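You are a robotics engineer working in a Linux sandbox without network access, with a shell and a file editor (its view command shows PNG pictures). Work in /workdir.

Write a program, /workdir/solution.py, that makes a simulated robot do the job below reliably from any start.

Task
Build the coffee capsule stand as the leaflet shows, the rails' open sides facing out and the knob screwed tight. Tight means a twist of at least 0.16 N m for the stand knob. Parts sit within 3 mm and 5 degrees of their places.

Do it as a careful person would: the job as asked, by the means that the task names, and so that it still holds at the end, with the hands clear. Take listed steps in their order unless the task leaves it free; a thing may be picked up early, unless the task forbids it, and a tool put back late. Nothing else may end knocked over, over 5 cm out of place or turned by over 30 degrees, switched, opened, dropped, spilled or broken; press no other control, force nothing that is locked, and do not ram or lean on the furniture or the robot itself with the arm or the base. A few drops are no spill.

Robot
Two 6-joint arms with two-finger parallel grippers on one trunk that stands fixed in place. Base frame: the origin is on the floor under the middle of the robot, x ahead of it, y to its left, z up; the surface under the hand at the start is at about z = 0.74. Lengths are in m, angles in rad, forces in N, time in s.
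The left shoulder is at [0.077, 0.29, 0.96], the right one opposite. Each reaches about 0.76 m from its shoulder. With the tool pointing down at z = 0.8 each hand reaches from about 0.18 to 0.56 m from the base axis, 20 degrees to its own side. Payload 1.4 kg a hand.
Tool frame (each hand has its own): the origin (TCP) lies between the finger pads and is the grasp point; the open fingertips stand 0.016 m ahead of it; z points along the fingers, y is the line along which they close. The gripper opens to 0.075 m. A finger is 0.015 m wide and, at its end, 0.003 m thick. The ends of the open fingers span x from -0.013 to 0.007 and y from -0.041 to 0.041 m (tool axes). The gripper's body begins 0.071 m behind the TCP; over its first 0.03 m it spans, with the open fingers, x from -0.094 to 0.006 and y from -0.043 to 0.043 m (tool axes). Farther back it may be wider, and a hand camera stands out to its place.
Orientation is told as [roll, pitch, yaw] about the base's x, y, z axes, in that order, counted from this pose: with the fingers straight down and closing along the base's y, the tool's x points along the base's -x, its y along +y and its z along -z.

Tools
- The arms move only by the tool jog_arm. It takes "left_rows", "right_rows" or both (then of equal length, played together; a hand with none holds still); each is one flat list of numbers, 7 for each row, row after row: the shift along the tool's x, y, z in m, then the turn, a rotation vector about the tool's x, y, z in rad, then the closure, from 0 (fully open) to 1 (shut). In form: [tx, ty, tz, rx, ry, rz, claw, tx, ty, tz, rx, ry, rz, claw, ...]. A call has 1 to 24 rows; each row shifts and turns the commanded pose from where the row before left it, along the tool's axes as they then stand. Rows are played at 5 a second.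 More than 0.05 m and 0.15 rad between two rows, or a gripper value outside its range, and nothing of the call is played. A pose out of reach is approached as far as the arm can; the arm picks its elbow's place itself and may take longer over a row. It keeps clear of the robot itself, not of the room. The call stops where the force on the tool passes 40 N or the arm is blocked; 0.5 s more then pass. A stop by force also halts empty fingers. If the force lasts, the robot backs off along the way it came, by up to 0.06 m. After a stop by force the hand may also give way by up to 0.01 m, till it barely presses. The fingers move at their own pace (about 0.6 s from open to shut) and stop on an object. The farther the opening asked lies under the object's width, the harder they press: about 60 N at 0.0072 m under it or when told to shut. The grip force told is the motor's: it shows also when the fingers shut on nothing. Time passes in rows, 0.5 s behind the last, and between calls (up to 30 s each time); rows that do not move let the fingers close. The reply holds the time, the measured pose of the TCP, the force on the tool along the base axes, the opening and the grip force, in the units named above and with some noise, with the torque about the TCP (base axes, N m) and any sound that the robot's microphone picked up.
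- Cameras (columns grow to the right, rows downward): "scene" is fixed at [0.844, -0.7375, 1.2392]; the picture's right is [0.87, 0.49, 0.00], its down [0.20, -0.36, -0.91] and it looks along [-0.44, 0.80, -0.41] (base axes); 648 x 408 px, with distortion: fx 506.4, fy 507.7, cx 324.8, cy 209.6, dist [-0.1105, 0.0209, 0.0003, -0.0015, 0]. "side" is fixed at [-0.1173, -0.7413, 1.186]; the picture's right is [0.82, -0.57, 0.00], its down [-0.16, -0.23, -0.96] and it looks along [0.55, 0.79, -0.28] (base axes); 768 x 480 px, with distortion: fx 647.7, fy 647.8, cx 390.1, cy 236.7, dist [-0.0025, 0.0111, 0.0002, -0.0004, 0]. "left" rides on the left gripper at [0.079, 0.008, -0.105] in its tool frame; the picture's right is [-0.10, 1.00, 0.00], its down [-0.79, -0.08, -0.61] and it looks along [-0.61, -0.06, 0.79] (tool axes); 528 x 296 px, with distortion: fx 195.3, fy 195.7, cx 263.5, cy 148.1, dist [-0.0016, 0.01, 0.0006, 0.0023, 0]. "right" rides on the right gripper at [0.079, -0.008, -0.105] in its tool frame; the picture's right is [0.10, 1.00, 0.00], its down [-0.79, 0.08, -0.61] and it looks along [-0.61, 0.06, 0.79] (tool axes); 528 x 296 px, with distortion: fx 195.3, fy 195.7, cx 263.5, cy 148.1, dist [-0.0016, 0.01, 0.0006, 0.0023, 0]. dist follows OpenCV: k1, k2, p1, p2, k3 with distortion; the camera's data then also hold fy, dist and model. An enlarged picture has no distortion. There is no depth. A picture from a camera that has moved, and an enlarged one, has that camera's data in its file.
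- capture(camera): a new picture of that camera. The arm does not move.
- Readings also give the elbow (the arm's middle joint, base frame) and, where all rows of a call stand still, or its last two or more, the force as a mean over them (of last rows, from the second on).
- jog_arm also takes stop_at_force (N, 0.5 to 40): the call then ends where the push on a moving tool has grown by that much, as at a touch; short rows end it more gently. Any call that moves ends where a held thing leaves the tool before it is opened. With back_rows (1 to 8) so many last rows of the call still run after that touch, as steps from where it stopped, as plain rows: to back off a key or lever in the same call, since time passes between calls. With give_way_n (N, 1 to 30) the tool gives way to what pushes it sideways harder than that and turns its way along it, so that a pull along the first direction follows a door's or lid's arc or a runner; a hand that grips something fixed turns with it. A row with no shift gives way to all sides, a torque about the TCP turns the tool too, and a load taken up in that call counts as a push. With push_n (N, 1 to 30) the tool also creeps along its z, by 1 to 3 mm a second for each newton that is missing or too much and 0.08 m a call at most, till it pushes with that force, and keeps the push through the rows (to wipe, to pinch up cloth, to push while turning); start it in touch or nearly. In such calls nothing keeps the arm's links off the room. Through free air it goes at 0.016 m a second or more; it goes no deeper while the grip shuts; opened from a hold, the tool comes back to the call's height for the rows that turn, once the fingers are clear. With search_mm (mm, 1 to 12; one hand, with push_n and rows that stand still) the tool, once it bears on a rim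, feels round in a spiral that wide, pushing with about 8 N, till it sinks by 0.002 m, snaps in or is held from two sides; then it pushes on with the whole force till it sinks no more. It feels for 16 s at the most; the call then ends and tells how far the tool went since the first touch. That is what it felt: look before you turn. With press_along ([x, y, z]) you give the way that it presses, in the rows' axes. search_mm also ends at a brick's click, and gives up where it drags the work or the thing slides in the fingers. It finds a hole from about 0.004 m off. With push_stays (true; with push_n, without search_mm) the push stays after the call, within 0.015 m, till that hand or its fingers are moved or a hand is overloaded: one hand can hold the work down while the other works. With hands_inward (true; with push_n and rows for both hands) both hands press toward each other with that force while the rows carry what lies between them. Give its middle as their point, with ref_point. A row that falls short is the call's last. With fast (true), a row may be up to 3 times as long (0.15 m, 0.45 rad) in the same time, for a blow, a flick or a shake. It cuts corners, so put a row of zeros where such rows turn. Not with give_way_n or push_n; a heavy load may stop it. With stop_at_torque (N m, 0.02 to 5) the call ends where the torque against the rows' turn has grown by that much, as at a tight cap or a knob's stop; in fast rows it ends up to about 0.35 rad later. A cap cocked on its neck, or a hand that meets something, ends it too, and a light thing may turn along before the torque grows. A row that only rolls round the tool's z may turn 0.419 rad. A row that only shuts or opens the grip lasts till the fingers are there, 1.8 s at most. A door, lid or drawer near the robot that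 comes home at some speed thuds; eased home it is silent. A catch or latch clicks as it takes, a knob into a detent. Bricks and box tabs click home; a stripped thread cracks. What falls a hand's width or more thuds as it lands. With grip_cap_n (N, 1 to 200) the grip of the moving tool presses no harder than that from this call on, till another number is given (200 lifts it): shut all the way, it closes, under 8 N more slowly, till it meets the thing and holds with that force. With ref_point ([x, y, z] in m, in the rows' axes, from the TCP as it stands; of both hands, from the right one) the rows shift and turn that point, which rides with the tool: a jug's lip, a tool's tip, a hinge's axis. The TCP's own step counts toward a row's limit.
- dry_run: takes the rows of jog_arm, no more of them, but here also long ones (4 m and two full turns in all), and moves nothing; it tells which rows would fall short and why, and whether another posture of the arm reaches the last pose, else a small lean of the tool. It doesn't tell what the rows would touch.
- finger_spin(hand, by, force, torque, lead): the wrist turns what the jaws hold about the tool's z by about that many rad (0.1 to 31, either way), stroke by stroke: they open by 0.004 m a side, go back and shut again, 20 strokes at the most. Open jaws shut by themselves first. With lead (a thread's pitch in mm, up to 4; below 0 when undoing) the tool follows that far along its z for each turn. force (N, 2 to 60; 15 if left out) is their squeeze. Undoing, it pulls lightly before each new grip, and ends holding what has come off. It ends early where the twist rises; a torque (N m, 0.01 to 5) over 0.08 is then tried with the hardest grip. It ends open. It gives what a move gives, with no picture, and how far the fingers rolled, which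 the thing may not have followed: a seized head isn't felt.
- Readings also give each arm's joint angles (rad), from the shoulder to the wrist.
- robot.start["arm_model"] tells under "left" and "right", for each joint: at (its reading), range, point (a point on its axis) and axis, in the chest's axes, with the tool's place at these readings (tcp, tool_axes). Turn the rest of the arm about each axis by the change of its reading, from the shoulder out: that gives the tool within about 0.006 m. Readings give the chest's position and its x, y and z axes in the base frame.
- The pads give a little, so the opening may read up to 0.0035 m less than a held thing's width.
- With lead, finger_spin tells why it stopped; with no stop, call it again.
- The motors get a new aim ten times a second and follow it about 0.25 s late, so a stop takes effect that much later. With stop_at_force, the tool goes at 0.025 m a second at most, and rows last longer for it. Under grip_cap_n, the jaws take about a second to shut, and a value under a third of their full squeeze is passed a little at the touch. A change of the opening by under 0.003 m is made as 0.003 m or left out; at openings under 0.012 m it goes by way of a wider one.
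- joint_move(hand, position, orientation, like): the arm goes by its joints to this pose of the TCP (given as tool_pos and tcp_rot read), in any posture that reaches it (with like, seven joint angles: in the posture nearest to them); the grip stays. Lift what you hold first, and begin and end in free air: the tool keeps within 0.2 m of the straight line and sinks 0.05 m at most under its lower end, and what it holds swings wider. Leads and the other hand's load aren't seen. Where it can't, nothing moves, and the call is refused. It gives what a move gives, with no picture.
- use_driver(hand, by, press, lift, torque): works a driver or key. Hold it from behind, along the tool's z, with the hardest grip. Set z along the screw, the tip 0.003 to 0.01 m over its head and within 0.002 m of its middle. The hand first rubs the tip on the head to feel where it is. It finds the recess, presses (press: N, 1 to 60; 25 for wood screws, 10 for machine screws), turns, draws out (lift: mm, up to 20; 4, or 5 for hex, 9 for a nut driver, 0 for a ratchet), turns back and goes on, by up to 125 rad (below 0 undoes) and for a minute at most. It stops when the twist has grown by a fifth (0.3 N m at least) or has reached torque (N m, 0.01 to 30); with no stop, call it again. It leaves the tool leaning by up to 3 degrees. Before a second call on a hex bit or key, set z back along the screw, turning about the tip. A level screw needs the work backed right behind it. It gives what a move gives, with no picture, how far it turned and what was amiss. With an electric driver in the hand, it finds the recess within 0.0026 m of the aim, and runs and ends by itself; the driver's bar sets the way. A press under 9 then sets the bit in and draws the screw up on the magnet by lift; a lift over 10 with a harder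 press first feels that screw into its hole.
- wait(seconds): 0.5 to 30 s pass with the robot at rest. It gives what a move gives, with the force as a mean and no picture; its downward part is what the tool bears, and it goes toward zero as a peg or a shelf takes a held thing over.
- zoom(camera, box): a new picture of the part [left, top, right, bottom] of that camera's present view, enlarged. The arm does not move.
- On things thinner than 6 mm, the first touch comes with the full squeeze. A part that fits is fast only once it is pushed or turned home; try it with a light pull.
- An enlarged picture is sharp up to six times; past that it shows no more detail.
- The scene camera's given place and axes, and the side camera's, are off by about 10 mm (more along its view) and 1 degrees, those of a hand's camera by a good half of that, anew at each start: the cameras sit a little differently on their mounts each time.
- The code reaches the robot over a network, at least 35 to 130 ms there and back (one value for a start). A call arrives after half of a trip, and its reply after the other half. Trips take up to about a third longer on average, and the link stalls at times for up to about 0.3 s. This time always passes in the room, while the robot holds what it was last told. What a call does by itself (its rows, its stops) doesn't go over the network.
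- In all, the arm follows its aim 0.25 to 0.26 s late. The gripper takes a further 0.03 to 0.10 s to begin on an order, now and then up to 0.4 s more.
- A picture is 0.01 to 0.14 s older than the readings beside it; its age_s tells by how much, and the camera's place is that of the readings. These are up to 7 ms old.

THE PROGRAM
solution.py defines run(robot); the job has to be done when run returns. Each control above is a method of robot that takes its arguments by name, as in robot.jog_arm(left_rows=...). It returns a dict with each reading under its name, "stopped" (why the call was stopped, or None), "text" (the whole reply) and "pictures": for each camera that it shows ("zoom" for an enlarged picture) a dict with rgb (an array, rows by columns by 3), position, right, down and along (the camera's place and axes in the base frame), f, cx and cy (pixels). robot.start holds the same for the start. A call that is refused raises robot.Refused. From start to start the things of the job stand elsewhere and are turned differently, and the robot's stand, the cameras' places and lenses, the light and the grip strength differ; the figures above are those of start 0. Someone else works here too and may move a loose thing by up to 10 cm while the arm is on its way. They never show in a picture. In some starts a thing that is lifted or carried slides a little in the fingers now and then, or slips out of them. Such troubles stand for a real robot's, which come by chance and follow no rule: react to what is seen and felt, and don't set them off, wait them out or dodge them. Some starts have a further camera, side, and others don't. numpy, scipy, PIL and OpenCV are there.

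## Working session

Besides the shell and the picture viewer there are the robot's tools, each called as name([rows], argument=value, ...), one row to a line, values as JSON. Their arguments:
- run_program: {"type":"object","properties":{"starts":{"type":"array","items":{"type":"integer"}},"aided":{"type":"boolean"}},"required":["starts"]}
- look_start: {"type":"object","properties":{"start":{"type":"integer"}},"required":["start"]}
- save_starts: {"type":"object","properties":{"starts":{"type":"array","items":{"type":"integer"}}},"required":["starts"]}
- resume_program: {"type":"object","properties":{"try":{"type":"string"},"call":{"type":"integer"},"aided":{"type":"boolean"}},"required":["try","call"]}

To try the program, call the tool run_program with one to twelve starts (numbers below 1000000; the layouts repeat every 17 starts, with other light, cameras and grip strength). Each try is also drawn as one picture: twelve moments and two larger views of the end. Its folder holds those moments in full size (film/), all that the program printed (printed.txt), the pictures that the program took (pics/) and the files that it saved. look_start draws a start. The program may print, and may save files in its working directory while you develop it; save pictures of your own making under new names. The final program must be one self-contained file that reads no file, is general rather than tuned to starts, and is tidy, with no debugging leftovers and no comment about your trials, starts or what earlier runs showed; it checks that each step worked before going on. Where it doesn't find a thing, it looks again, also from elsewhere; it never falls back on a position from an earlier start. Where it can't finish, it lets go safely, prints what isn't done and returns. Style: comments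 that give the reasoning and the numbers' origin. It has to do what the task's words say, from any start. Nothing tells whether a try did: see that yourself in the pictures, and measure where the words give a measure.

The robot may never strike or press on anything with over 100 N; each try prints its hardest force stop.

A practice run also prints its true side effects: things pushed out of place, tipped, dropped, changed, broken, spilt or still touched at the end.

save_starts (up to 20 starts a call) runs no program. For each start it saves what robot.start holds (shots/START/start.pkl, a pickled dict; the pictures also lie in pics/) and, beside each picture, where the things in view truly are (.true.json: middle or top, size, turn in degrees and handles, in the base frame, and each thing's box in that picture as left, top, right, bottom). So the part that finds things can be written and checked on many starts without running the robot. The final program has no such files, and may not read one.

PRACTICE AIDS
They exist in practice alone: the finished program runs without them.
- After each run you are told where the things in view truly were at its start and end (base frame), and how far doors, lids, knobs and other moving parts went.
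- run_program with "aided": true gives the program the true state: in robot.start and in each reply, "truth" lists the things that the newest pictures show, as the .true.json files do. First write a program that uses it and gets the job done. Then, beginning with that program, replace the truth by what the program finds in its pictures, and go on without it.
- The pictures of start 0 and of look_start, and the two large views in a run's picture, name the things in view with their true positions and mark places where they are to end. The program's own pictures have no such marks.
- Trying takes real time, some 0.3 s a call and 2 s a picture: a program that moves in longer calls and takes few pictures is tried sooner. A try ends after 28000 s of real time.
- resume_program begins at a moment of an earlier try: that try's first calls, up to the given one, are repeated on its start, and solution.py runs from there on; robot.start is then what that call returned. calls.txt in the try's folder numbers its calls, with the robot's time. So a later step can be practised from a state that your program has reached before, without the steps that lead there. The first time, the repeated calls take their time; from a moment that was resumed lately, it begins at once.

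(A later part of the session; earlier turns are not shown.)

```bash
cd /workdir; cat dev/e_bench.py dev/f_find.py
```

```text
# ---------------------------------------------------------------------------
# The bench: where everything is, and ways between it all
# ---------------------------------------------------------------------------

TABLE_Z = 0.74                  # from the task
BOARD_Z = TABLE_Z + 12 * MM
ROD_TOP = 186.3 * MM            # over the board, as are the seats
RING_SEAT, BLACK_SEAT, CREAM_SEAT = 16 * MM, 25 * MM, 150.8 * MM
KNOB_START, KNOB_SEAT = 183.5 * MM, 177.1 * MM     # where its thread catches, and where it ends
PLATE = 10.8 * MM               # a disc's thickness
RAIL_HALF = 57.5 * MM           # from a rail's middle to its shoulders
TAB = 10.1 * MM                 # the length of a rail's tab
SLOT_RADIUS = 40 * MM


def spread(across, height, tilt, yaw):
    """Standard deviations of a pose, from mm and degrees."""
    return np.array([across * MM, across * MM, height * MM, tilt * DEG, tilt * DEG, yaw * DEG])


def room_shape():
    """From the rod: the board, the table, both walls and the space that the leaflet may take."""
    s = Shape()
    s.block(oblong(-190, 130, -350, 350), -50, 0)
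    s.block(oblong(-240, 600, -700, 700), -80, -12)
    s.block(oblong(-600, 600, 580, 900), -80, 900)
    s.block(oblong(-600, 600, -900, -560), -80, 900)
    s.solid([(x, y, z) for x, z in ((185, -12), (350, 260), (600, 260), (600, -12)) for y in (-400, 400)])
    return s


def trunk_shape():
    """In the base frame: the beam that carries the arms."""
    s = Shape()
    s.block(oblong(-200, 180, -430, 430), 700, 885)
    return s


def turned(tilt, step, period=360):
    """Attitudes that are tipped by tilt about the part's y, one for each step of yaw (degrees)."""
    return [rot([0, 0, yaw * DEG]) @ rot([0, tilt * DEG, 0]) for yaw in np.arange(0, period, step)]


# Colours as ranges of warmth (red over blue) and of brightness: logarithms, the mat's taken as 0.
ORANGE, BRASS = ((0.7, -9), (9, 9)), ((0.4, -9), (9, 9))
DARK, LIGHT, STEEL = ((-9, -9), (0.4, -0.15)), ((-9, -0.15), (0.4, 9)), ((-9, -9), (0.4, 9))


class Part(Body):
    """A part of the kit; its pose is None while it is lost.

    rests are the attitudes that it can lie in. The fingers take it at grip (mm, in its own
    frame), where it is width mm wide.
    """

    def __init__(self, name, shape, colour, rests, width=None, grip=(0, 0, 0)):
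        super().__init__(name, shape)
        self.colour, self.rests, self.width, self.grip = colour, rests, width, np.array(grip) * MM
        self.bottom = shape.cloud[:, 2].min() * UP
        self.last_pose, self.seat, self.failures = None, None, 0

    def resting(self, place, R):
        """The pose in attitude R that is over place, with the lowest point at its height."""
        return frame(place - (self.shape.cloud @ R[2]).min() * UP, R)

    @property
    def outline(self):
        return apply(self.pose, self.shape.cloud)

    def lose(self):
        if self.known:
            self.last_pose = self.pose
        self.local = self.parent = self.seat = None


class Bench:
    def __init__(self, robot):
        self.left, self.right = self.arms = Arm(robot, "left"), Arm(robot, "right")
        self.busy = self.right      # the arm that moved last
        # The board's origin is the spot where the foot comes set down on it.
        self.board = Body("board", mat_shape())
        self.holders = [Body("holder", holder_shape(), frame([x, y, 0]), self.board)
                        for y in (-0.17, -0.27) for x in (-0.08, 0.02)]
        self.room = [Body("room", room_shape(), frame(), self.board), Body("trunk", trunk_shape(), frame())]
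        flat = [np.eye(3)]
        self.foot = Part("foot", foot_shape(), STEEL, flat)
        self.ring = Part("bearing", ring_shape(), BRASS,
                         flat + turned(20, 45) + turned(40, 30) + turned(90, 20, 180), 32, (0, 0, 7))
        self.knob = Part("knob", knob_shape(), DARK, flat + turned(90, 20), 28, (0, 0, 12))
        self.black, self.cream = [Part(name, disc_shape(), colour, turned(0, 7.5, 90), 30, (0, 0, 21))
                                  for name, colour in (("black disc", DARK), ("cream disc", LIGHT))]
        # A rail that has toppled may lean on a holder or on another rail, at any angle.
        toppled = [R @ roll for tilt in (30, 50, 70, 90) for R in turned(tilt, 7.5, 180 if tilt == 90 else 360)
                   for roll in turned(0, 30)]
        self.rails = [Part("rail", rail_shape(), ORANGE, turned(0, 15) + toppled, 52, (-2, 0, 36))
                      for _ in self.holders]
        for rail, holder in zip(self.rails, self.holders):
            rail.parent, rail.local = self.board, raised(holder.local, 12 * MM + RAIL_HALF)
        self.parts = [self.foot, self.ring, self.black, *self.rails, self.cream, self.knob]

    def other(self, arm):
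        return self.right if arm is self.left else self.left

    def in_holder(self, pose):
        """Tells if a rail at that pose stands in one of the holders."""
        return tilt_of(pose) < 10 * DEG and any(norm(pose[:2, 3] - h.place[:2]) < 0.012 for h in self.holders)

    def things(self):
        return self.holders + [p for p in self.parts if p.known]

    def scene(self, arm):
        """All that can hide something from this arm's camera."""
        return [arm.hand, self.other(arm).hand, self.other(arm).wrist] + self.things()

    # -- looking --

    def fingers_view(self, arm):
        box = [(x, y, z) for x, z in ((0.015, 0.02), (-0.02, -0.025)) for y in (-0.052, 0.052)]
        return arm.picture(apply(arm.pose, box))

    def find_mount(self, arm, views):
        """The camera sits some millimetres off its told place; its own fingers show by how much.

        The fit starts from many places, as an edge in the background can catch it. Tells if it worked.
        """
        fingers, fits = Body("fingers", arm.hand.shape, frame(), arm.hand), []
        for start in itertools.product((-6 * MM, 0, 6 * MM), repeat=3):
            arm.camera.local = frame(start) @ arm.told_mount
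            traces = fit(views, [fingers], [], {arm.camera: (arm.told_mount, spread(5, 5, 0.1, 0.1))},
                         (20, 15, 10, 8, 5, 3, 2, 2))
            fits.append((share_met(traces), arm.camera.local))
        share, arm.camera.local = max(fits, key=lambda f: f[0])
        return share > 0.75

    def try_leans(self, view, rail, scene):
        """Its slot lets a rail tip by up to 10 degrees, and it may stay so, mostly toward the rod."""
        poses = np.array([rail.seat.pose @ frame(-RAIL_HALF * UP, rot([0, lean, 0])) @ frame(RAIL_HALF * UP)
                          for lean in np.arange(-11, 10, 0.5) * DEG])
        rail.put(poses[Trace(view, rail, scene).support(view.edge_odds[3], poses).argmax()], rail.parent)

    def measure(self, arm, views, parts):
        """Fits the hand to the board in the first view, then all with the parts ({part: spread})."""
        step, doubt = arm.error.at(arm.read)
        expected, marks, scene = nudged(arm.read, step), [self.board, *self.holders], self.scene(arm)
        hand, loose, fits = {arm.hand: (expected, doubt)}, {}, []
        # A short reach may miss the right edges, and a long one may catch wrong ones.
        for reaches, bonus in (((8, 5, 3, 2), 0.02), ((20, 14, 8, 5, 3, 2), 0)):
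            arm.hand.local = expected
            fits.append((share_met(fit(views[:1], marks, scene, hand, reaches)) + bonus, arm.pose))
        arm.hand.local = max(fits, key=lambda f: f[0])[1]
        for part in filter(parts.__contains__, self.parts):
            # To the camera, a part is as uncertain as all that lies between the two.
            doubts = [s for p, s in parts.items() if part.rides_on(p)]
            if part is not arm.load:
                doubts.append(spread(1.2, 1.2, 0.2, 0.2))
            if part in self.rails and part.seat and not self.cream.seat:
                self.try_leans(views[-1], part, scene)
            loose[part] = part.local, parts[part]
            seek(views, part, scene, norm(np.transpose(doubts)))
        moved = [b for b in self.things() if any(b.rides_on(p) for p in parts)]
        return fit(views, marks + moved, scene, hand | loose, (4, 3, 2, 2))

    def look(self, arm):
        self.learn(arm, self.measure(arm, [arm.picture()], {}))

    def learn(self, arm, traces):
        """Only a sighting of fixed things tells anything about the arm."""
        if sum(t.hits().sum() for t in traces if t.body in (self.board, self.foot, *self.holders)) > 20:
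            arm.error.learn(arm.read, arm.pose)

    # -- moving about --

    def clearance(self, arm, T, ignore=(), gap=None):
        """The least distance from the hand at T, and from what it holds, to anything else."""
        hand = arm.hand.shape if gap is None else hand_shape(gap)
        cloud = [hand.cloud, arm.wrist.shape.cloud]
        if arm.load is not None and arm.load not in ignore:
            cloud.append(apply(arm.load.local, arm.load.shape.cloud))
        cloud, least = np.vstack([apply(T, np.vstack(cloud)), arm.linkage.bulk(T)]), 0.05
        for body in self.room + self.things() + [self.other(arm).hand, self.other(arm).wrist]:
            if body is not arm.load and body not in ignore:
                pose = body.pose
                near = cloud[norm(cloud - pose[:3, 3]) < body.shape.radius + 0.05]
                if len(near):
                    least = min(least, body.shape.distance(apply(inv(pose), near)).min())
        return least

    def route(self, arm, goal):
        """Waypoints to goal that are in reach and keep 15 mm off things, less near both ends."""
        start = arm.pose
        ends = [(T[:3, 3], self.clearance(arm, T) - 1.5 * MM) for T in (start, goal)]
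        least_slack = min(0.008, arm.slack(start) - 0.002, arm.slack(goal) - 0.002)

        def allowed(T):
            margin = min([0.015] + [room + 0.2 * max(0, norm(T[:3, 3] - p) - 0.04) for p, room in ends])
            return arm.slack(T) > least_slack and self.clearance(arm, T) > margin

        def backed_off(T, rise, back, lean):
            heading = heading_of(T)
            return nudged(T, np.r_[rise * UP - back * level(arm.toward(T[:3, 3])),
                                   -lean * level(heading + np.pi / 2)])

        # The shortest way through a small set of poses over and behind both ends; a leg is
        # checked only when the search comes to use it.
        nodes = [start, goal, self.parking(arm)]
        between = nudged(start, offset(start, goal) / 2)
        anchors = start, between, goal, frame(start[:3, 3], goal[:3, :3]), frame(goal[:3, 3], start[:3, :3])
        for T, rise, back, lean in itertools.product(anchors, (0, 0.04, 0.09, 0.15, 0.22),
                                                     (-0.06, 0, 0.06, 0.14), (0, 0.3)):
            if rise or back:
                nodes.append(backed_off(T, rise, back, lean))
        places = np.array([T[:3, 3] for T in nodes])
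        to_goal = norm(places - places[1])
        queue, done = [(0.0, 0.0, [0])], set()
        while queue:
            _, length, way = heapq.heappop(queue)
            i = way[-1]
            if i in done:
                continue
            if i > 1 and not allowed(nodes[i]):
                done.add(i)
            elif i == 0 or all(allowed(T) for T in steps(nodes[way[-2]], nodes[i], 0.012, 0.08)):
                if i == 1:
                    return [nodes[k] for k in way[1:]]
                done.add(i)
                for k in set(range(len(nodes))) - done:
                    longer = length + norm(places[k] - places[i]) + 0.02
                    heapq.heappush(queue, (longer + to_goal[k], longer, way + [k]))
        raise Trouble(f"no clear way for the {arm.side} arm")

    def travel(self, arm, goal):
        self.park(self.other(arm))
        self.busy = arm
        arm.move(*self.route(arm, goal))

    def parking(self, arm):
        """Out of the other arm's way, and off the wall on its own side."""
        y = np.clip(self.board.place[1] + arm.sign * 0.4, -0.42, 0.42)
        return frame([0.3, y, 1.0], attitude(0, 15 * DEG))

    def park(self, arm):
        if norm(offset(arm.pose, self.parking(arm))[:3]) > 0.02:
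            arm.move(*self.route(arm, self.parking(arm)))


# ---------------------------------------------------------------------------
# Finding the board and the parts
# ---------------------------------------------------------------------------

def grid(xs, ys, z=0.0):
    return np.array([(x, y, z) for x in xs for y in ys])


CELL = 0.06         # within such a square a part looks about the same everywhere
WITHIN_CELL = grid(*[np.arange(-CELL / 2, CELL / 2, 2.5 * MM)] * 2)
CELLS = grid(np.arange(-0.22, 0.15, CELL), np.arange(-0.48, 0.49, CELL))    # the table about the board
UPRIGHT_BONUS = 0.06    # a tipped pose has to fit this much better than an upright one


class Finder(Bench):
    def mat_rim(self, arm, view):
        """Pixels on the outline of the mat's green."""
        logs = np.log(cv2.GaussianBlur(view.rgb.astype(np.float32), (0, 0), 1) + 4)
        red, green, blue = np.moveaxis(logs, 2, 0)
        # Ratios of the colours hardly change with the light. The greener half of what lies
        # amid the expected board is taken as the mat's own colour in this camera.
        hue = np.dstack([green - red, green - blue, 0.12 * green])
        points = self.board.place + grid(np.linspace(-0.13, 0.07, 12), np.linspace(-0.2, 0.2, 20))
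        pixels = view.project(points)
        pixels = pixels[view.inside(pixels) & ~view.hidden(points, [arm.hand])]
        pixels = pixels[np.argsort(sample(hue, pixels)[:, 0])[len(pixels) // 2:]]
        arm.mat_colour = np.median(sample(view.rgb, pixels), axis=0)
        mat = np.uint8(norm(hue - np.median(sample(hue, pixels), axis=0)) < 0.11)
        mat = cv2.morphologyEx(mat, cv2.MORPH_OPEN, np.ones((3, 3)))
        # Things on the mat bite into its outline; its own edges lie on the convex hull.
        rim = [np.zeros((0, 2))]
        for contour in cv2.findContours(mat, cv2.RETR_EXTERNAL, cv2.CHAIN_APPROX_NONE)[0]:
            if cv2.contourArea(contour) > 400:
                sides, pixels = ConvexHull(contour[:, 0]).equations, contour[::3, 0]
                rim.append(pixels[(pixels @ sides[:, :2].T + sides[:, 2]).max(1) > -2])
        rim = np.vstack(rim)
        return rim[view.inside(rim, 8) & (sample(view.uncovered([arm.hand]), rim) > 0)]

    def first_fix(self, arm, view, doubt):
        """Places the hand against the board, which may be off by doubt (m). Tells if it worked."""
        rays, read = view.rays(self.mat_rim(arm, view)), arm.read
        limits = np.array([doubt, doubt, 0.01, 0.1, 0.1, 0.1])

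        def misses(step, scale):
            camera = nudged(read, step) @ arm.camera.local
            ways = rays @ camera[:3, :3].T
            on_board = camera[:3, 3] + ways * (BOARD_Z - camera[2, 3]) / np.minimum(ways[:, 2:], -0.05)
            beyond = ((on_board - self.board.place)[:, [0, 0, 1, 1]] - np.multiply(MAT, MM)) * [-1, 1, -1, 1]
            miss = (beyond.max(1) + 2 * MM) / scale     # the rim's pixels lie just inside the mat
            return np.r_[miss / np.hypot(1, miss), step / limits]

        fixes = []
        for start in doubt * grid((-0.4, 0, 0.4), (-0.7, 0, 0.7)):
            step = np.r_[start, 0, 0, 0]
            for scale in (0.04, 0.015, 0.005):
                result = least_squares(misses, step, args=(scale,), x_scale=[0.01] * 3 + [0.05] * 3)
                step = result.x
            fixes.append(result)
        arm.hand.local = nudged(read, min(fixes, key=lambda r: r.cost).x)
        traces = fit([view], [self.board, *self.holders, *self.rails], self.scene(arm),
                     {arm.hand: (read, limits)}, (6, 4, 3, 3, 2, 2))
        return share_met(traces, self.board) > 0.6 and share_met(traces) > 0.6

    def find_board(self):
        """From over the table's near edge each camera takes in the whole board.

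        The left arm's readings settle where the board is; all else is measured against the board.
        """
        self.board.local = frame([0.46, 0, BOARD_Z])     # amid the arms' reach, till it is seen
        for arm in self.arms:
            arm.move(frame([0.28, arm.sign * 0.26, 1.01], attitude(0, 5 * DEG)))
        for arm, doubt in zip(self.arms, (0.12, 0.02)):
            views = [self.fingers_view(arm)]
            for x, y in ((0.26, 0.1), (0.23, 0.04), (0.3, 0.15), (0.27, 0.22), (0.33, 0.05)):
                arm.move(frame([x, arm.sign * y, 1.0], FINGERS_DOWN))
                views.append(self.fingers_view(arm))
                if self.find_mount(arm, views[-2:]) and self.first_fix(arm, arm.picture(), doubt):
                    break
            else:
                raise Trouble(f"the {arm.side} camera does not find the work board")
            if arm is self.left:
                back = frame(arm.read[:3, 3] - arm.hand.place)
                back[2, 3] = 0
                self.board.local, arm.hand.local = back @ self.board.local, back @ arm.pose
            arm.error.learn(arm.read, arm.pose)
            # Two more sightings with the wrist turned tell the joints' errors apart.
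            for x, y, heading, lean in ((0.3, 0.17, 20, 10), (0.34, 0.28, 45, 20)):
                arm.move(frame([x, arm.sign * y, 1.0], attitude(-arm.sign * heading * DEG, lean * DEG)))
                self.look(arm)

    def ground(self, places):
        x, y, _ = (places - self.board.place).T / MM
        return np.where((MAT[0] - 6 < x) & (x < MAT[1] + 6) & (abs(y) < MAT[3] + 6), BOARD_Z, TABLE_Z)

    def tinted(self, arm, view, part, points):
        """Which of the points show the part's colour."""
        logs = np.log((sample(view.rgb, view.project(points)) + 8.0) / (arm.mat_colour + 8))
        colours, (low, high) = np.c_[logs[:, 0] - logs[:, 2], logs[:, 1]], part.colour
        return ((colours > low) & (colours < high)).all(1) & view.inside(view.project(points))

    def plausible(self, arm, view, part, pose):
        """What shows of a part at that pose has its colour, and no like part is known to be there."""
        points = apply(pose, part.shape.cloud[::3])
        points += 0.15 * (points.mean(0) - points)
        points = points[~view.hidden(points, [b for b in self.scene(arm) if b is not part])]
        twins = [p for p in self.things() if p is not part and p.name == part.name]
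        return (self.tinted(arm, view, part, points).sum() > 0.5 * len(points)
                and all(norm(p.place - pose[:3, 3]) > 0.02 for p in twins))

    def hunches(self, arm, view, part, lift):
        """The likeliest spots for the part, the best first, each as a list of poses."""
        maps = view.edge_maps([arm.hand, self.other(arm).hand, self.other(arm).wrist],
                              [Trace(view, b, self.scene(arm), 2) for b in (self.board, *self.things())])
        free = view.uncovered(self.things())

        @functools.cache
        def cells_at(height):
            """The cells that show the part's colour at this height, apart from known things."""
            levels = (self.board.place + CELLS + height * UP)[:, None] + WITHIN_CELL
            return [self.board.place + cell for cell, points in zip(CELLS, levels)
                    if self.tinted(arm, view, part, points) @ sample(free, view.project(points)) >= 10]

        scored = []
        for R in part.rests:
            rest = part.resting(lift * UP, R)
            for middle in cells_at(round(rest[2, 3], 2)):
                ghost = Body(part.name, part.shape, frame(middle) @ rest)
                poses = np.tile(ghost.pose, (len(WITHIN_CELL), 1, 1))
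                poses[:, :3, 3] += WITHIN_CELL + np.outer(self.ground(middle + WITHIN_CELL) - BOARD_Z, UP)
                support = Trace(view, ghost, [ghost], 3).support(maps, poses) + UPRIGHT_BONUS * (R[2, 2] > 0.99)
                scored.append((support.max(), poses[support.argmax()].copy()))
        spots = []
        for support, pose in sorted(scored, key=lambda s: -s[0])[:300]:
            if support > 0.25 and self.plausible(arm, view, part, pose):
                sight_line = unit(pose[:3, 3] - view.camera.place)
                same = [s for s in spots if norm(np.cross(s[0][:3, 3] - pose[:3, 3], sight_line)) < 0.025]
                same[0].append(pose) if same else spots.append([pose])
        return [poses[:16] for poses in spots[:4]]

    def is_tumbled(self, part, pose):
        """The part is tipped, or it is a rail that stands neither in a holder nor in a slot."""
        if part not in self.rails or tilt_of(pose) > 5 * DEG:
            return tilt_of(pose) > 5 * DEG
        return not (self.in_holder(pose) or abs(pose[2, 3] - BOARD_Z - BLACK_SEAT - PLATE - RAIL_HALF) < 3 * MM)

    def confirm(self, arm, part, poses, views):
        """Tries the poses on an enlarged picture and keeps the best, if its edges are well met.

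        A rail's many parallel edges suit several poses in one picture, so a tumbled rail also has
        to suit two whole views. Till there are two that show it, its pose only serves as a hint.
        """
        close = arm.picture(np.vstack([apply(pose, part.shape.cloud) for pose in poses[:3]]))
        scene, best, most, sure = [part, *self.scene(arm)], None, 0.8, False
        for pose in poses:
            part.put(pose)
            tumbled = self.is_tumbled(part, pose)
            doubt, used, needed = spread(4, 5, 12, 12) if tumbled else spread(4, 2, 1.5, 8), [close], 1
            if tumbled and part in self.rails:
                doubt, used, needed = spread(3, 3, 5, 5), [close, *views], 3
                seek(views, part, scene, 1.6 * doubt)
            for _ in range(2):
                seek(used, part, scene, doubt)
                traces = fit(used, [part], scene, {part: (pose, doubt)}, (5, 3, 2, 2))
            shown = [t for t in traces if t.view.shows(part.outline, scene[1:])]
            merit = min((share_met([t]) for t in shown), default=0) + UPRIGHT_BONUS * (not tumbled)
            if (merit > most and shown[0].view is close and shown[0].variety() > 0.08
                    and self.plausible(arm, close, part, part.pose)):
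                best, most, sure = part.pose, merit, len(shown) == needed
        part.local = best
        if not sure:
            part.lose()
            return False
        # Distance is what a picture tells worst: what nearly touches the ground lies on it.
        sight_line, hover = part.place - arm.camera.place, (part.outline[:, 2] - self.ground(part.outline)).min()
        if abs(hover) < 5 * MM:
            part.put(frame(-hover * sight_line / sight_line[2]) @ best)
        return True

    def viewpoints(self, points):
        """(arm, pose, how well it shows each point) for poses high over the board."""
        for arm, x, y, turn, lean in itertools.product(self.arms, (0.25, 0.33, 0.41), np.arange(-0.3, 0.31, 0.1),
                                                       (-50, 0, 50), (3, 15)):
            place = np.array([x, np.clip(self.board.place[1] + y, -0.4, 0.4), 0.99])
            T = frame(place, attitude(arm.toward(place) + turn * DEG, lean * DEG))
            if arm.sign * y > -0.15 and arm.slack(T) > 0.012:
                view = View(arm.lens, Body("camera", None, T @ arm.camera.local))
                scene = [Body("hand", arm.hand.shape, T, skin=8 * MM), *self.things()]
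                seen = view.inside(view.project(points), 25) & ~view.hidden(points, scene)
                yield arm, T, seen * np.minimum(1, 0.4 / norm(points - view.camera.place)) ** 3

    def search(self, part, arm, expected=(), height=0.0):
        """Looks from one place after another, each time for most of what is not yet seen.

        Tells if the part was found.
        """
        points = self.board.place + CELLS + 0.015 * UP
        unseen = np.where(self.ground(points) == BOARD_Z, 1.0, 0.2)
        options, views = None, []
        # Later rounds allow for a part that has come to lie on a disc or on the foot.
        for lift in [height] * 5 + [12 * MM, 36 * MM, height] * 3:
            view = arm.picture()
            views = [*views[-1:], view]
            for pose in expected:
                if view.inside(view.project(pose[:3, 3]), 10) and self.confirm(arm, part, [pose], views):
                    return True
            if any(self.confirm(arm, part, poses, views) for poses in self.hunches(arm, view, part, lift)):
                return True
            if part.last_pose is not None:
                unseen += 10 * np.exp(-(norm(points[:, :2] - part.last_pose[:2, 3]) / 0.1) ** 2)
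                part.last_pose = None
            view.freeze(arm.hand)
            options = [(a, T, seen) for a, T, seen in options or self.viewpoints(points)
                       if norm((T @ a.camera.local)[:3, 3] - view.camera.place) > 0.08]
            if not options:
                break
            arm, T, seen = max(options, key=lambda option: option[2] @ unseen)
            unseen *= 1 - 0.85 * seen
            arm.grip(WIDE_OPEN)
            self.travel(arm, T)
            self.look(arm)
        return False
```

```bash
cd /workdir; cat dev/g_hands.py
```

```text
# ---------------------------------------------------------------------------
# Taking parts, carrying them and putting them down
# ---------------------------------------------------------------------------

FIRM_GRIP, RAIL_GRIP = 45, 30       # N; the rails' walls are thin
SWIVEL_GRIP = 8                     # N; lets a rail pivot between the pads, but not slide
TAKE_GAP, LEAVE_GAP = 16, 8         # mm by which the open jaws are wider than the part
SHOVE_GAP = 4                       # mm
BEST_LEAN = 35 * DEG                # gives reach, and lets the rod pass far between the fingers
WORKING_LEANS = np.array([10, 20, 25, 30, 35, 40, 45, 50]) * DEG    # the camera sees the part's foot
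GROUND_LEANS = np.array([-30, -20, 0, 20, 35, 44]) * DEG    # neither gripper nor camera meets the mat
END_FOR_END = frame(R=np.diag([1.0, -1.0, -1.0]))           # leaves a rail as it is
HANDY = np.array([-0.11, 0, 0])     # on the board: in front of the stand, where both arms reach well
# Between flat pads a part can slide along them, and pivot about the line of the jaws.
IN_HAND = np.array([2.5 * MM, 0.7 * MM, 2.5 * MM, 1.5 * DEG, 6 * DEG, 1.5 * DEG])


def hold_on(part, heading, lean):
    """The tool's pose in the part's frame."""
    R = attitude(heading, lean)
    return frame(part.grip - R @ PAD, R)


def top_end_held(in_hand):
    """A rail's pose in the hand, with the end that is nearer to the pads counted as its top."""
    return in_hand @ END_FOR_END if apply(inv(in_hand), PAD)[2] < 0 else in_hand


def firmly_held(rail):
    """The pads are wholly on its sides, or it would pivot at a touch; and its tab is in view."""
    x, _, z = apply(inv(rail.local), PAD) / MM
    return -7 < x < 4 and z < 51 and 0 < lean_of(inv(rail.local)) < 58 * DEG


def flattened(rail, pose):
    """Where a rail comes to lie that is let go at pose, one end on the board."""
    x = np.sign(pose[2, 0]) * UP
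    z = unit(np.cross(x, pose[:3, 1]))
    return rail.resting(np.r_[pose[:2, 3], BOARD_Z], np.c_[x, np.cross(z, x), z])


def drawn_back(T, up, back):
    return frame(up * UP - back * level(heading_of(T))) @ T


def swung(T, angle):
    """T leaning farther by angle, about the line through the pads."""
    return T @ frame(PAD, rot([0, -angle, 0])) @ frame(-PAD)


class Hands(Finder):
    # -- planning --

    def strain(self, arm, T):
        """How awkward a pose is: near the end of reach, or with the wrist turned or bent far."""
        slack = arm.slack(T)
        if slack < 0.012:
            return np.inf
        return (0.01 / slack + wrap(heading_of(T) - arm.toward(T[:3, 3])) ** 2 / 4
                + (lean_of(T) - BEST_LEAN) ** 2 + 4 * T[2, 1] ** 2)

    def room_at(self, arm, part, T, gap, ignore=()):
        """The hand's clearance at T from all but the part and the other arm, which will make way."""
        return self.clearance(arm, T, [part, self.room[0], self.other(arm).hand, self.other(arm).wrist, *ignore], gap)

    def over_ground(self, arm, T, gap):
        room = self.room[0]
        cloud = np.vstack([hand_shape(gap).cloud, arm.wrist.shape.cloud])
        return room.shape.distance(apply(inv(room.pose) @ T, cloud)).min()

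    def picks(self, part, holds, arms=None, pose=None):
        """(cost, arm, hold) for those of the (cost, hold) that can be had, the cheapest first."""
        picks, gap, pose = [], part.width + TAKE_GAP, part.pose if pose is None else pose
        leeway = (5 if part in self.rails else 3) * MM
        for arm, (cost, hold) in itertools.product(arms or self.arms, holds):
            T = pose @ hold
            cost += self.strain(arm, raised(T, 0.04)) if T[2, 2] < -0.5 else np.inf
            if cost < np.inf:
                # The grip may go a little higher, to keep twice the arm's jitter off the board.
                lack = max(0, 2 * MM - self.over_ground(arm, T, gap))
                T = raised(T, lack)
                room = self.room_at(arm, part, T, gap) if lack < leeway and arm.slack(T) > 0.008 else 0
                if room > 2 * MM:
                    picks.append((cost + 3 * MM / room, arm, inv(pose) @ T))
        return sorted(picks, key=lambda pick: pick[0])

    def working_holds(self, part):
        """(cost, hold). A rail is better held deep, so that it may slide a little."""
        if part in self.rails:
            return [(cost, raised(hold_on(part, heading, lean), -deeper))
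                    for heading in (0, np.pi) for lean in WORKING_LEANS for cost, deeper in ((0.6, 0), (0, 14 * MM))]
        return [(0, hold_on(part, heading, lean)) for heading in np.arange(0, 360, 15) * DEG for lean in WORKING_LEANS]

    def can_leave_rail(self, arm, T):
        """The arm has the reach to take the fingers off over the rail's top, or backward."""
        return max(arm.slack(drawn_back(T, *way)) for way in ((0.07, 0), (0.01, 0.03))) > 0.008

    def plan(self, part, goals, rise, onward=lambda goal: []):
        """(arm, hold, goal) to take the part to rise over one of the goals, or None.

        onward gives the further poses of the part that the same hold has to reach from a goal.
        """
        best, least, gap = None, np.inf, part.width + LEAVE_GAP
        for cost, arm, hold in self.picks(part, self.working_holds(part)):
            for goal in goals if cost < least else ():
                end, later = raised(goal.pose @ hold, 4 * MM), [T @ hold for T in onward(goal)]
                total = cost + sum(self.strain(arm, T) for T in [raised(goal.pose, rise) @ hold, *later[-1:]])
                room = min(self.room_at(arm, part, end, gap), self.over_ground(arm, end, gap)) if total < least else 0
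                if room > 3 * MM and total + 3 * MM / room < least:
                    turning = [p for p in self.parts if p.rides_on(self.foot)]
                    if (all(self.room_at(arm, part, T, gap, turning) > 6 * MM for T in later)
                            and (part not in self.rails or self.can_leave_rail(arm, [end, *later][-1]))):
                        best, least = (arm, hold, goal), total + 3 * MM / room
        return best

    def rail_holds(self, rail, headings, leans):
        """(cost, hold) at several places along the rail: the nearer to an end, the cheaper."""
        return [(-slide / 50, end @ raised(hold_on(rail, heading * DEG, lean * DEG), slide * MM))
                for end, slide, heading, lean in itertools.product((frame(), END_FOR_END), (12, 0, -14, -28),
                                                                   headings, leans)]

    def swivel_picks(self, rail, pose=None):
        """Picks after which the rail can be stood on its tab, the camera clearing the mat.

        The right arm alone reaches the holders.
        """
        holds = [(cost + 3 * abs(lean_of(inv(top_end_held(inv(hold)))) - BEST_LEAN), hold)
                 for cost, hold in self.rail_holds(rail, [0], range(-55, 90, 10)) if self.can_swivel(inv(hold))]
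        return self.picks(rail, holds, [self.right], pose)

    def can_swivel(self, in_hand):
        hold = inv(top_end_held(in_hand))
        lowest = apply(hold, self.right.wrist.shape.cloud)[:, 2].min() + RAIL_HALF + TAB
        return hold[1, 1] > 0 and -65 * DEG < lean_of(hold) < 92 * DEG and lowest > 8 * MM

    def makeshift_picks(self, part):
        """Picks from all sides: the cheaper, the nearer to upright the part can be set down."""
        leans = np.arange(-175, 180, 10)
        if part in self.rails:
            return self.swivel_picks(part) or self.picks(part, self.rail_holds(part, [0, 180], leans))
        return self.picks(part, [(3 * np.min(wrap(lean - GROUND_LEANS) ** 2), hold_on(part, heading, lean))
                                 for heading in np.arange(0, 360, 15) * DEG for lean in leans * DEG])

    def elbow_room(self, part, places):
        """How far, seen from above, each of the places is from all other things."""
        obstacles = np.vstack([apply(b.pose, b.shape.cloud) for b in self.things() if b is not part])
        return KDTree(obstacles[:, :2]).query(places[..., :2])[0]

    def landing(self, arm, leans, swings=(0,), suits=lambda pose: True):
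        """A pose at which the load rests on a free patch of the mat, near the front if possible.

        The hand has the first of the leans that serves, and room to swing by each of swings.
        """
        part, spots = arm.load, grid(np.arange(-0.15, 0.07, 0.03), np.arange(-0.27, 0.28, 0.03))
        room = self.elbow_room(part, self.board.place + spots)
        costs = 2 * norm(spots - HANDY) + 0.08 / (room + 0.001)
        for lean in leans:
            options = []
            for k, turn in itertools.product(np.flatnonzero(room > 0.035), np.arange(-105, 106, 15) * DEG):
                place = self.board.place + spots[k]
                pose = part.resting(place, attitude(arm.toward(place) + turn, lean) @ part.local[:3, :3])
                options.append((costs[k] + self.strain(arm, pose @ inv(part.local)), pose))
            for cost, pose in sorted(options, key=lambda option: option[0]):
                hands = [swung(pose @ inv(part.local), swing) for swing in swings]
                if (cost < np.inf and (self.ground(apply(pose, 1.2 * part.shape.cloud)) == BOARD_Z).all()
                        and all(min(arm.slack(T), arm.slack(raised(T, 0.03))) > 0.012 for T in hands)
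                        and self.room_at(arm, None, pose @ inv(part.local), None) > 0.012
                        and all(self.room_at(arm, part, T, part.width + LEAVE_GAP) > 0.012 for T in hands)
                        and suits(pose)):
                    return pose
        raise Trouble(f"there is no room to put the {part.name} down")

    # -- doing --

    def sight(self, arm, part, doubt=IN_HAND, closer=None, others=None, least=0.65):
        """Measures the part anew; other parts ({part: spread}) may have shifted as well.

        The enlarged picture shows the part, or else the points given as closer. At least
        that share of its edges has to be met. A poor fit is taken as the start of a new one,
        since it may have brought other edges into view.
        """
        parts = {**(others or {}), part: doubt}
        bodies = [arm.hand, *parts]
        views = [arm.picture(), arm.picture(part.outline if closer is None else closer)]
        best, traces = [b.local for b in bodies], None
        for _ in range(3):
            tried = self.measure(arm, views, parts)
            if share_met(tried, part) > least:
                best, traces, least = [b.local for b in bodies], tried, share_met(tried, part) + 0.05
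            if least > 0.9:
                break
        for body, local in zip(bodies, best):
            body.local = local
        if traces is None:
            raise Trouble(f"the {part.name} is not where it should be")
        self.learn(arm, traces)
        return traces

    def close_on(self, arm, part, force):
        arm.grip(0, force)
        part.put(part.pose, arm.hand)
        part.seat, arm.load = None, part
        self.check_grip(arm)

    def check_grip(self, arm):
        if not arm.holding:
            raise Trouble(f"the {arm.load.name} is not in the fingers")

    def approach(self, arm, T):
        """Between tall neighbours the hand goes down in stages, and finds its bearings at each."""
        stages = [T]
        while self.room_at(arm, None, stages[0], None) < 0.012 and arm.slack(raised(stages[0], 0.04)) > 0.012:
            stages.insert(0, raised(stages[0], 0.04))
        self.travel(arm, stages[0])
        for here, there in itertools.pairwise(stages):
            self.look(arm)
            arm.settle(here, across=2 * MM, height=5 * MM)
            arm.shift(offset(here, there), rest=1)

    def grasp(self, arm, part, hold):
        """The part is looked at twice on the way in, as someone may have moved it meanwhile."""
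        arm.grip(part.width + TAKE_GAP)
        self.approach(arm, raised(part.pose @ hold, 0.04))
        tilt = 0.7 if tilt_of(part.pose) < 3 * DEG else 5
        self.sight(arm, part, spread(3, 1, tilt, 4))
        arm.move(raised(part.pose @ hold, 0.02), raised(part.pose @ hold, 7 * MM), speed=0.06)
        self.sight(arm, part, spread(2, 1, tilt, 2))
        arm.settle(part.pose @ hold, across=1 * MM, height=0.8 * MM)
        self.close_on(arm, part, RAIL_GRIP if part in self.rails else FIRM_GRIP)

    def on_rod(self, part):
        """This near the axis and under the rod's top, a part can only have the rod in its hole."""
        x, y, z = part.place - self.foot.place
        return part not in self.rails and np.hypot(x, y) < 0.012 and z < ROD_TOP

    def lift(self, arm):
        """Straight up, out of a holder or a slot, or off the rod."""
        over_rod = BOARD_Z + ROD_TOP + 0.015 - arm.load.place[2]
        self.rise(arm, over_rod if self.on_rod(arm.load) else min(0.025, over_rod))
        self.check_grip(arm)
        if self.on_rod(arm.load):
            raise Trouble(f"the {arm.load.name} does not come off the rod")

    def carry(self, arm, goal):
        self.lift(arm)
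        self.sight(arm, arm.load)
        self.travel(arm, goal @ inv(arm.load.local))
        self.check_grip(arm)

    def lower(self, arm, goal, sag, stride=5 * MM):
        """Takes the load down to goal, or till it bears with about 3 N. Returns the height left.

        sag is the aim's lead in free air. The trim against friction is bounded, or it would
        wind up against the rod and drag the foot.
        """
        trim, bound = np.zeros(6), spread(2, 0, 0.5, 0.5)
        for _ in range(40):
            miss = offset(arm.pose, goal @ inv(arm.load.local))
            if miss[2] > -1 * MM or arm.lead[2] < min(sag[2], 5 * MM) - 11 * MM:
                break
            step = miss + sag + trim - arm.lead
            step[2] = -np.clip(-miss[2], 3 * MM, stride)
            trim = np.clip(trim + 0.4 * miss, -bound, bound)
            arm.shift(step)
            self.check_grip(arm)
        return arm.load.place[2] - goal[2, 3]

    def looseness(self):
        """How the stand may have shifted: the foot can slide, the discs can turn and rock."""
        discs = {disc: spread(0.1, 0.1, 0.7, 3) for disc in (self.black, self.cream) if disc.seat}
        return {self.foot: spread(0.7, 0.01, 0.01, 0.01)} | discs

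    def sight_over(self, arm):
        """Measures the load together with the stand below it."""
        outline = arm.load.outline
        traces = self.sight(arm, arm.load, closer=np.vstack([outline, outline - 0.03 * UP]), others=self.looseness())
        stand = [t for t in traces if t.body.rides_on(self.foot)]
        if sum(len(t.points) for t in stand) > 60 and share_met(stand) < 0.4:
            raise Trouble("the stand is not where it was")

    def line_up(self, arm, goal, depth):
        """Brings the load to 3 mm over the first touch. If it has shifted in the fingers it may be
        touching already, so it is lifted clear and looked at afresh.
        """
        part, steady = arm.load, 0
        for _ in range(6):
            before = apply(part.local, part.bottom)
            self.sight_over(arm)
            bottom = apply(part.local, part.bottom)
            if goal.parent is self.black and not firmly_held(part):
                raise Trouble("the rail has slid too far in the fingers")
            if norm(bottom - before) > 4 * MM:
                steady = 0
                self.rise(arm, goal.place[2] + depth + 0.012 - part.place[2])
                arm.move(raised(goal.pose, depth + 0.012) @ inv(part.local), speed=0.05)
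            else:
                steady += 1
                arm.settle(raised(goal.pose, depth + 6 * MM / steady) @ inv(part.local), bottom)
                if steady == 2:
                    return
        raise Trouble(f"the {part.name} keeps shifting in the fingers")

    def insert(self, arm, goal, depth):
        """Lines the load up over goal, which lies depth under the first touch, and lowers it in.

        Returns the sag, as lower takes it.
        """
        part = arm.load
        for _ in range(3):
            self.line_up(arm, goal, depth)
            sag = arm.lead
            # The fits leave 0.4 to 0.5 mm, less than the arm's jitter: a part that stands on
            # an edge is stirred under a light push till it drops in.
            for radius in (4.5 * MM, 6 * MM, None):
                if self.lower(arm, raised(goal.pose, -4 * MM), sag) < 5.5 * MM:
                    # The hand would get as far down if the load gave way in the fingers.
                    self.sight_over(arm)
                    miss = apply(part.pose, part.bottom) - apply(goal.pose, part.bottom)
                    if max(norm(miss[:2]), miss[2]) < 4 * MM:
                        return sag
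                    break
                if radius:
                    touch = raised(goal.pose, part.place[2] - goal.place[2]) @ inv(part.local)
                    arm.wriggle(nudged(arm.reading_for(touch), sag), radius)
            self.rise(arm, goal.place[2] + depth + 0.015 - part.place[2])
        raise Trouble(f"the {part.name} does not go in")

    def let_go(self, arm, gap=LEAVE_GAP):
        part = arm.load
        arm.relax()
        part.put(part.pose)
        arm.load = None
        arm.grip(part.width + gap)

    def rise(self, arm, height=0.04):
        """Back up the way that the hand came down, as far as the arm allows."""
        ways = [T for T in steps(arm.pose, raised(arm.pose, height), 0.005, 1) if arm.slack(T) > 0.003]
        if ways and height > 0:
            arm.move(ways[-1], speed=0.05)

    def withdraw(self, arm):
        """Takes the empty fingers clear, straight up and back: a step to the side could topple a rail."""
        start, options = arm.pose, []
        for up in itertools.takewhile(lambda up: arm.slack(raised(start, up)) > 0.003, np.arange(0.01, 0.075, 0.015)):
            way = list(itertools.takewhile(lambda T: arm.slack(T) > 0.003,
                                           (drawn_back(start, up, back) for back in np.arange(0, 0.035, 0.01))))
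            rooms = [self.clearance(arm, T) for T in way]
            # 15 mm of room is enough; of the ways that give it, the plain 4 cm rise is the best.
            options += [(abs(up - 0.04) + 0.02 * k - 30 * min(room, 0.015), way[0], way[k])
                        for k, room in enumerate(rooms) if min(rooms[:k + 1]) > rooms[0] - 1 * MM]
        if options:
            arm.move(*min(options, key=lambda option: option[0])[1:], speed=0.05)

    def swivel(self, arm):
        """Gives a rail that was picked up lying the usual hold.

        Its tab is pressed on the mat, which keeps it upright while the hand swings round it.
        """
        rail = arm.load
        lean = lean_of(inv(rail.local))
        stand = self.landing(arm, [lean], np.linspace(0, BEST_LEAN - lean, 5))
        self.travel(arm, raised(stand, 0.02) @ inv(rail.local))
        for _ in range(8):
            self.sight(arm, rail, 1.5 * IN_HAND)
            swing = np.clip(BEST_LEAN - lean_of(inv(rail.local)), -30 * DEG, 30 * DEG)
            if abs(swing) < 6 * DEG:
                return
            arm.settle(raised(stand, 6 * MM) @ inv(rail.local), across=3 * MM, height=2 * MM)
            self.lower(arm, raised(stand, -0.012), arm.lead)
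            pose, T = rail.pose, arm.pose
            arm.grip(0, SWIVEL_GRIP)
            arm.move(*[arm.linkage.pressing(swung(T, angle), 4.5) for angle in np.linspace(0, swing, 8)], rest=2)
            rail.put(pose, arm.hand)
            arm.grip(0, RAIL_GRIP)
            arm.move(raised(arm.pose, 0.012))
        raise Trouble("the rail does not pivot in the fingers")

    def into_holder(self, arm):
        rail = arm.load
        others = [p for p in self.parts if p.known and p is not rail]
        slots = [Body("slot", None, frame((12 * MM + RAIL_HALF) * UP), holder) for holder in self.holders
                 if all(norm((p.outline - holder.place)[:, :2]).min() > 0.035 for p in others)]
        for slot in sorted(slots, key=lambda s: self.strain(arm, s.pose @ inv(rail.local))):
            T = slot.pose @ inv(rail.local)
            if (min(arm.slack(T), arm.slack(raised(T, 0.03))) > 0.01
                    and self.room_at(arm, rail, T, rail.width + TAKE_GAP) > 4 * MM):
                self.travel(arm, raised(T, 0.03))
                return self.insert(arm, slot, TAB)
        raise Trouble("no free holder can be reached")

    def lay_down(self, arm):
        """As nearly upright as the hold allows; a rail flat, and so that it can be swivelled next."""
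        part = arm.load
        lean, suits = lean_of(inv(part.local)), lambda pose: True
        if part in self.rails:
            lean, suits = wrap(lean - np.pi / 2, np.pi), lambda pose: self.swivel_picks(part, flattened(part, pose))
        leans = sorted([np.clip(lean, *GROUND_LEANS[[0, -1]]), *GROUND_LEANS], key=lambda x: abs(wrap(x - lean)))
        rest = self.landing(arm, leans, suits=suits)
        self.travel(arm, raised(rest, 0.025) @ inv(part.local))
        self.look(arm)
        self.lower(arm, raised(rest, -2 * MM), arm.lead)

    def put_aside(self, arm):
        """Leaves the load where it is easy to take again: a rail in a holder, if it can be."""
        part = arm.load
        self.lift(arm)
        with contextlib.suppress(Trouble):
            self.sight(arm, part)
        if part in self.rails and arm is self.right and self.can_swivel(part.local):
            part.local = top_end_held(part.local)
            if not 15 * DEG < lean_of(inv(part.local)) < 50 * DEG:
                self.swivel(arm)
            self.into_holder(arm)
        else:
            self.lay_down(arm)
        self.let_go(arm)
        self.withdraw(arm)

    def shoves(self, part):
        """(cost, arm, from, to) for the nearly shut fingers to push the part 5 cm toward free room."""
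        outline = part.outline
        middle, here = outline.mean(0), self.elbow_room(part, outline)
        for angle in np.arange(0, 360, 20) * DEG:
            way = level(angle)
            there = self.elbow_room(part, outline + np.array([0.02, 0.05])[:, None, None] * way)
            crowding = np.exp(-there / 0.01).mean() - np.exp(-here / 0.01).mean()
            cost = 10 * crowding + 30 * norm(middle + 0.05 * way - self.board.place - HANDY)
            if part in self.rails:
                cost -= 5 * abs(way @ part.pose[:3, 0])     # on its narrow side, it is pushed over
            for arm, turn, lean in itertools.product(self.arms, np.arange(-90, 91, 45) * DEG, GROUND_LEANS[2:]):
                R = attitude(arm.toward(middle) + turn, lean)
                T = frame(middle - R @ PAD, R)
                T = raised(T, max(0, 3 * MM - self.over_ground(arm, T, SHOVE_GAP)))
                behind = (frame(-back * way) @ T for back in np.arange(0.015, 0.1, 0.005))
                start = next((T for T in behind if self.room_at(arm, None, T, SHOVE_GAP) > 5 * MM), None)
                if start is not None:
                    poses = [frame(ahead * way) @ start for ahead in np.linspace(0, 0.056, 5)]
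                    strain = self.strain(arm, raised(start, 0.03)) + self.strain(arm, poses[-1])
                    if strain < np.inf and all(self.room_at(arm, part, T, SHOVE_GAP) > 2 * MM for T in poses):
                        yield cost + 0.3 * strain, arm, poses

    def shove(self, part):
        """For a part that no hold fits: it is wedged in, on its narrow side, or turned awkwardly."""
        _, arm, poses = min(self.shoves(part), key=lambda shove: shove[0], default=(0, None, None))
        if arm is None:
            raise Trouble(f"the {part.name} can't be taken where it lies")
        arm.grip(SHOVE_GAP)
        self.approach(arm, raised(poses[0], 0.03))
        self.sight(arm, part, spread(3, 1, 5, 4))
        for T in poses:
            arm.shift(offset(arm.pose, T))
            arm.shift(offset(arm.pose, T)[2] * UP)
        arm.relax()
        self.rise(arm)
        part.lose()
```

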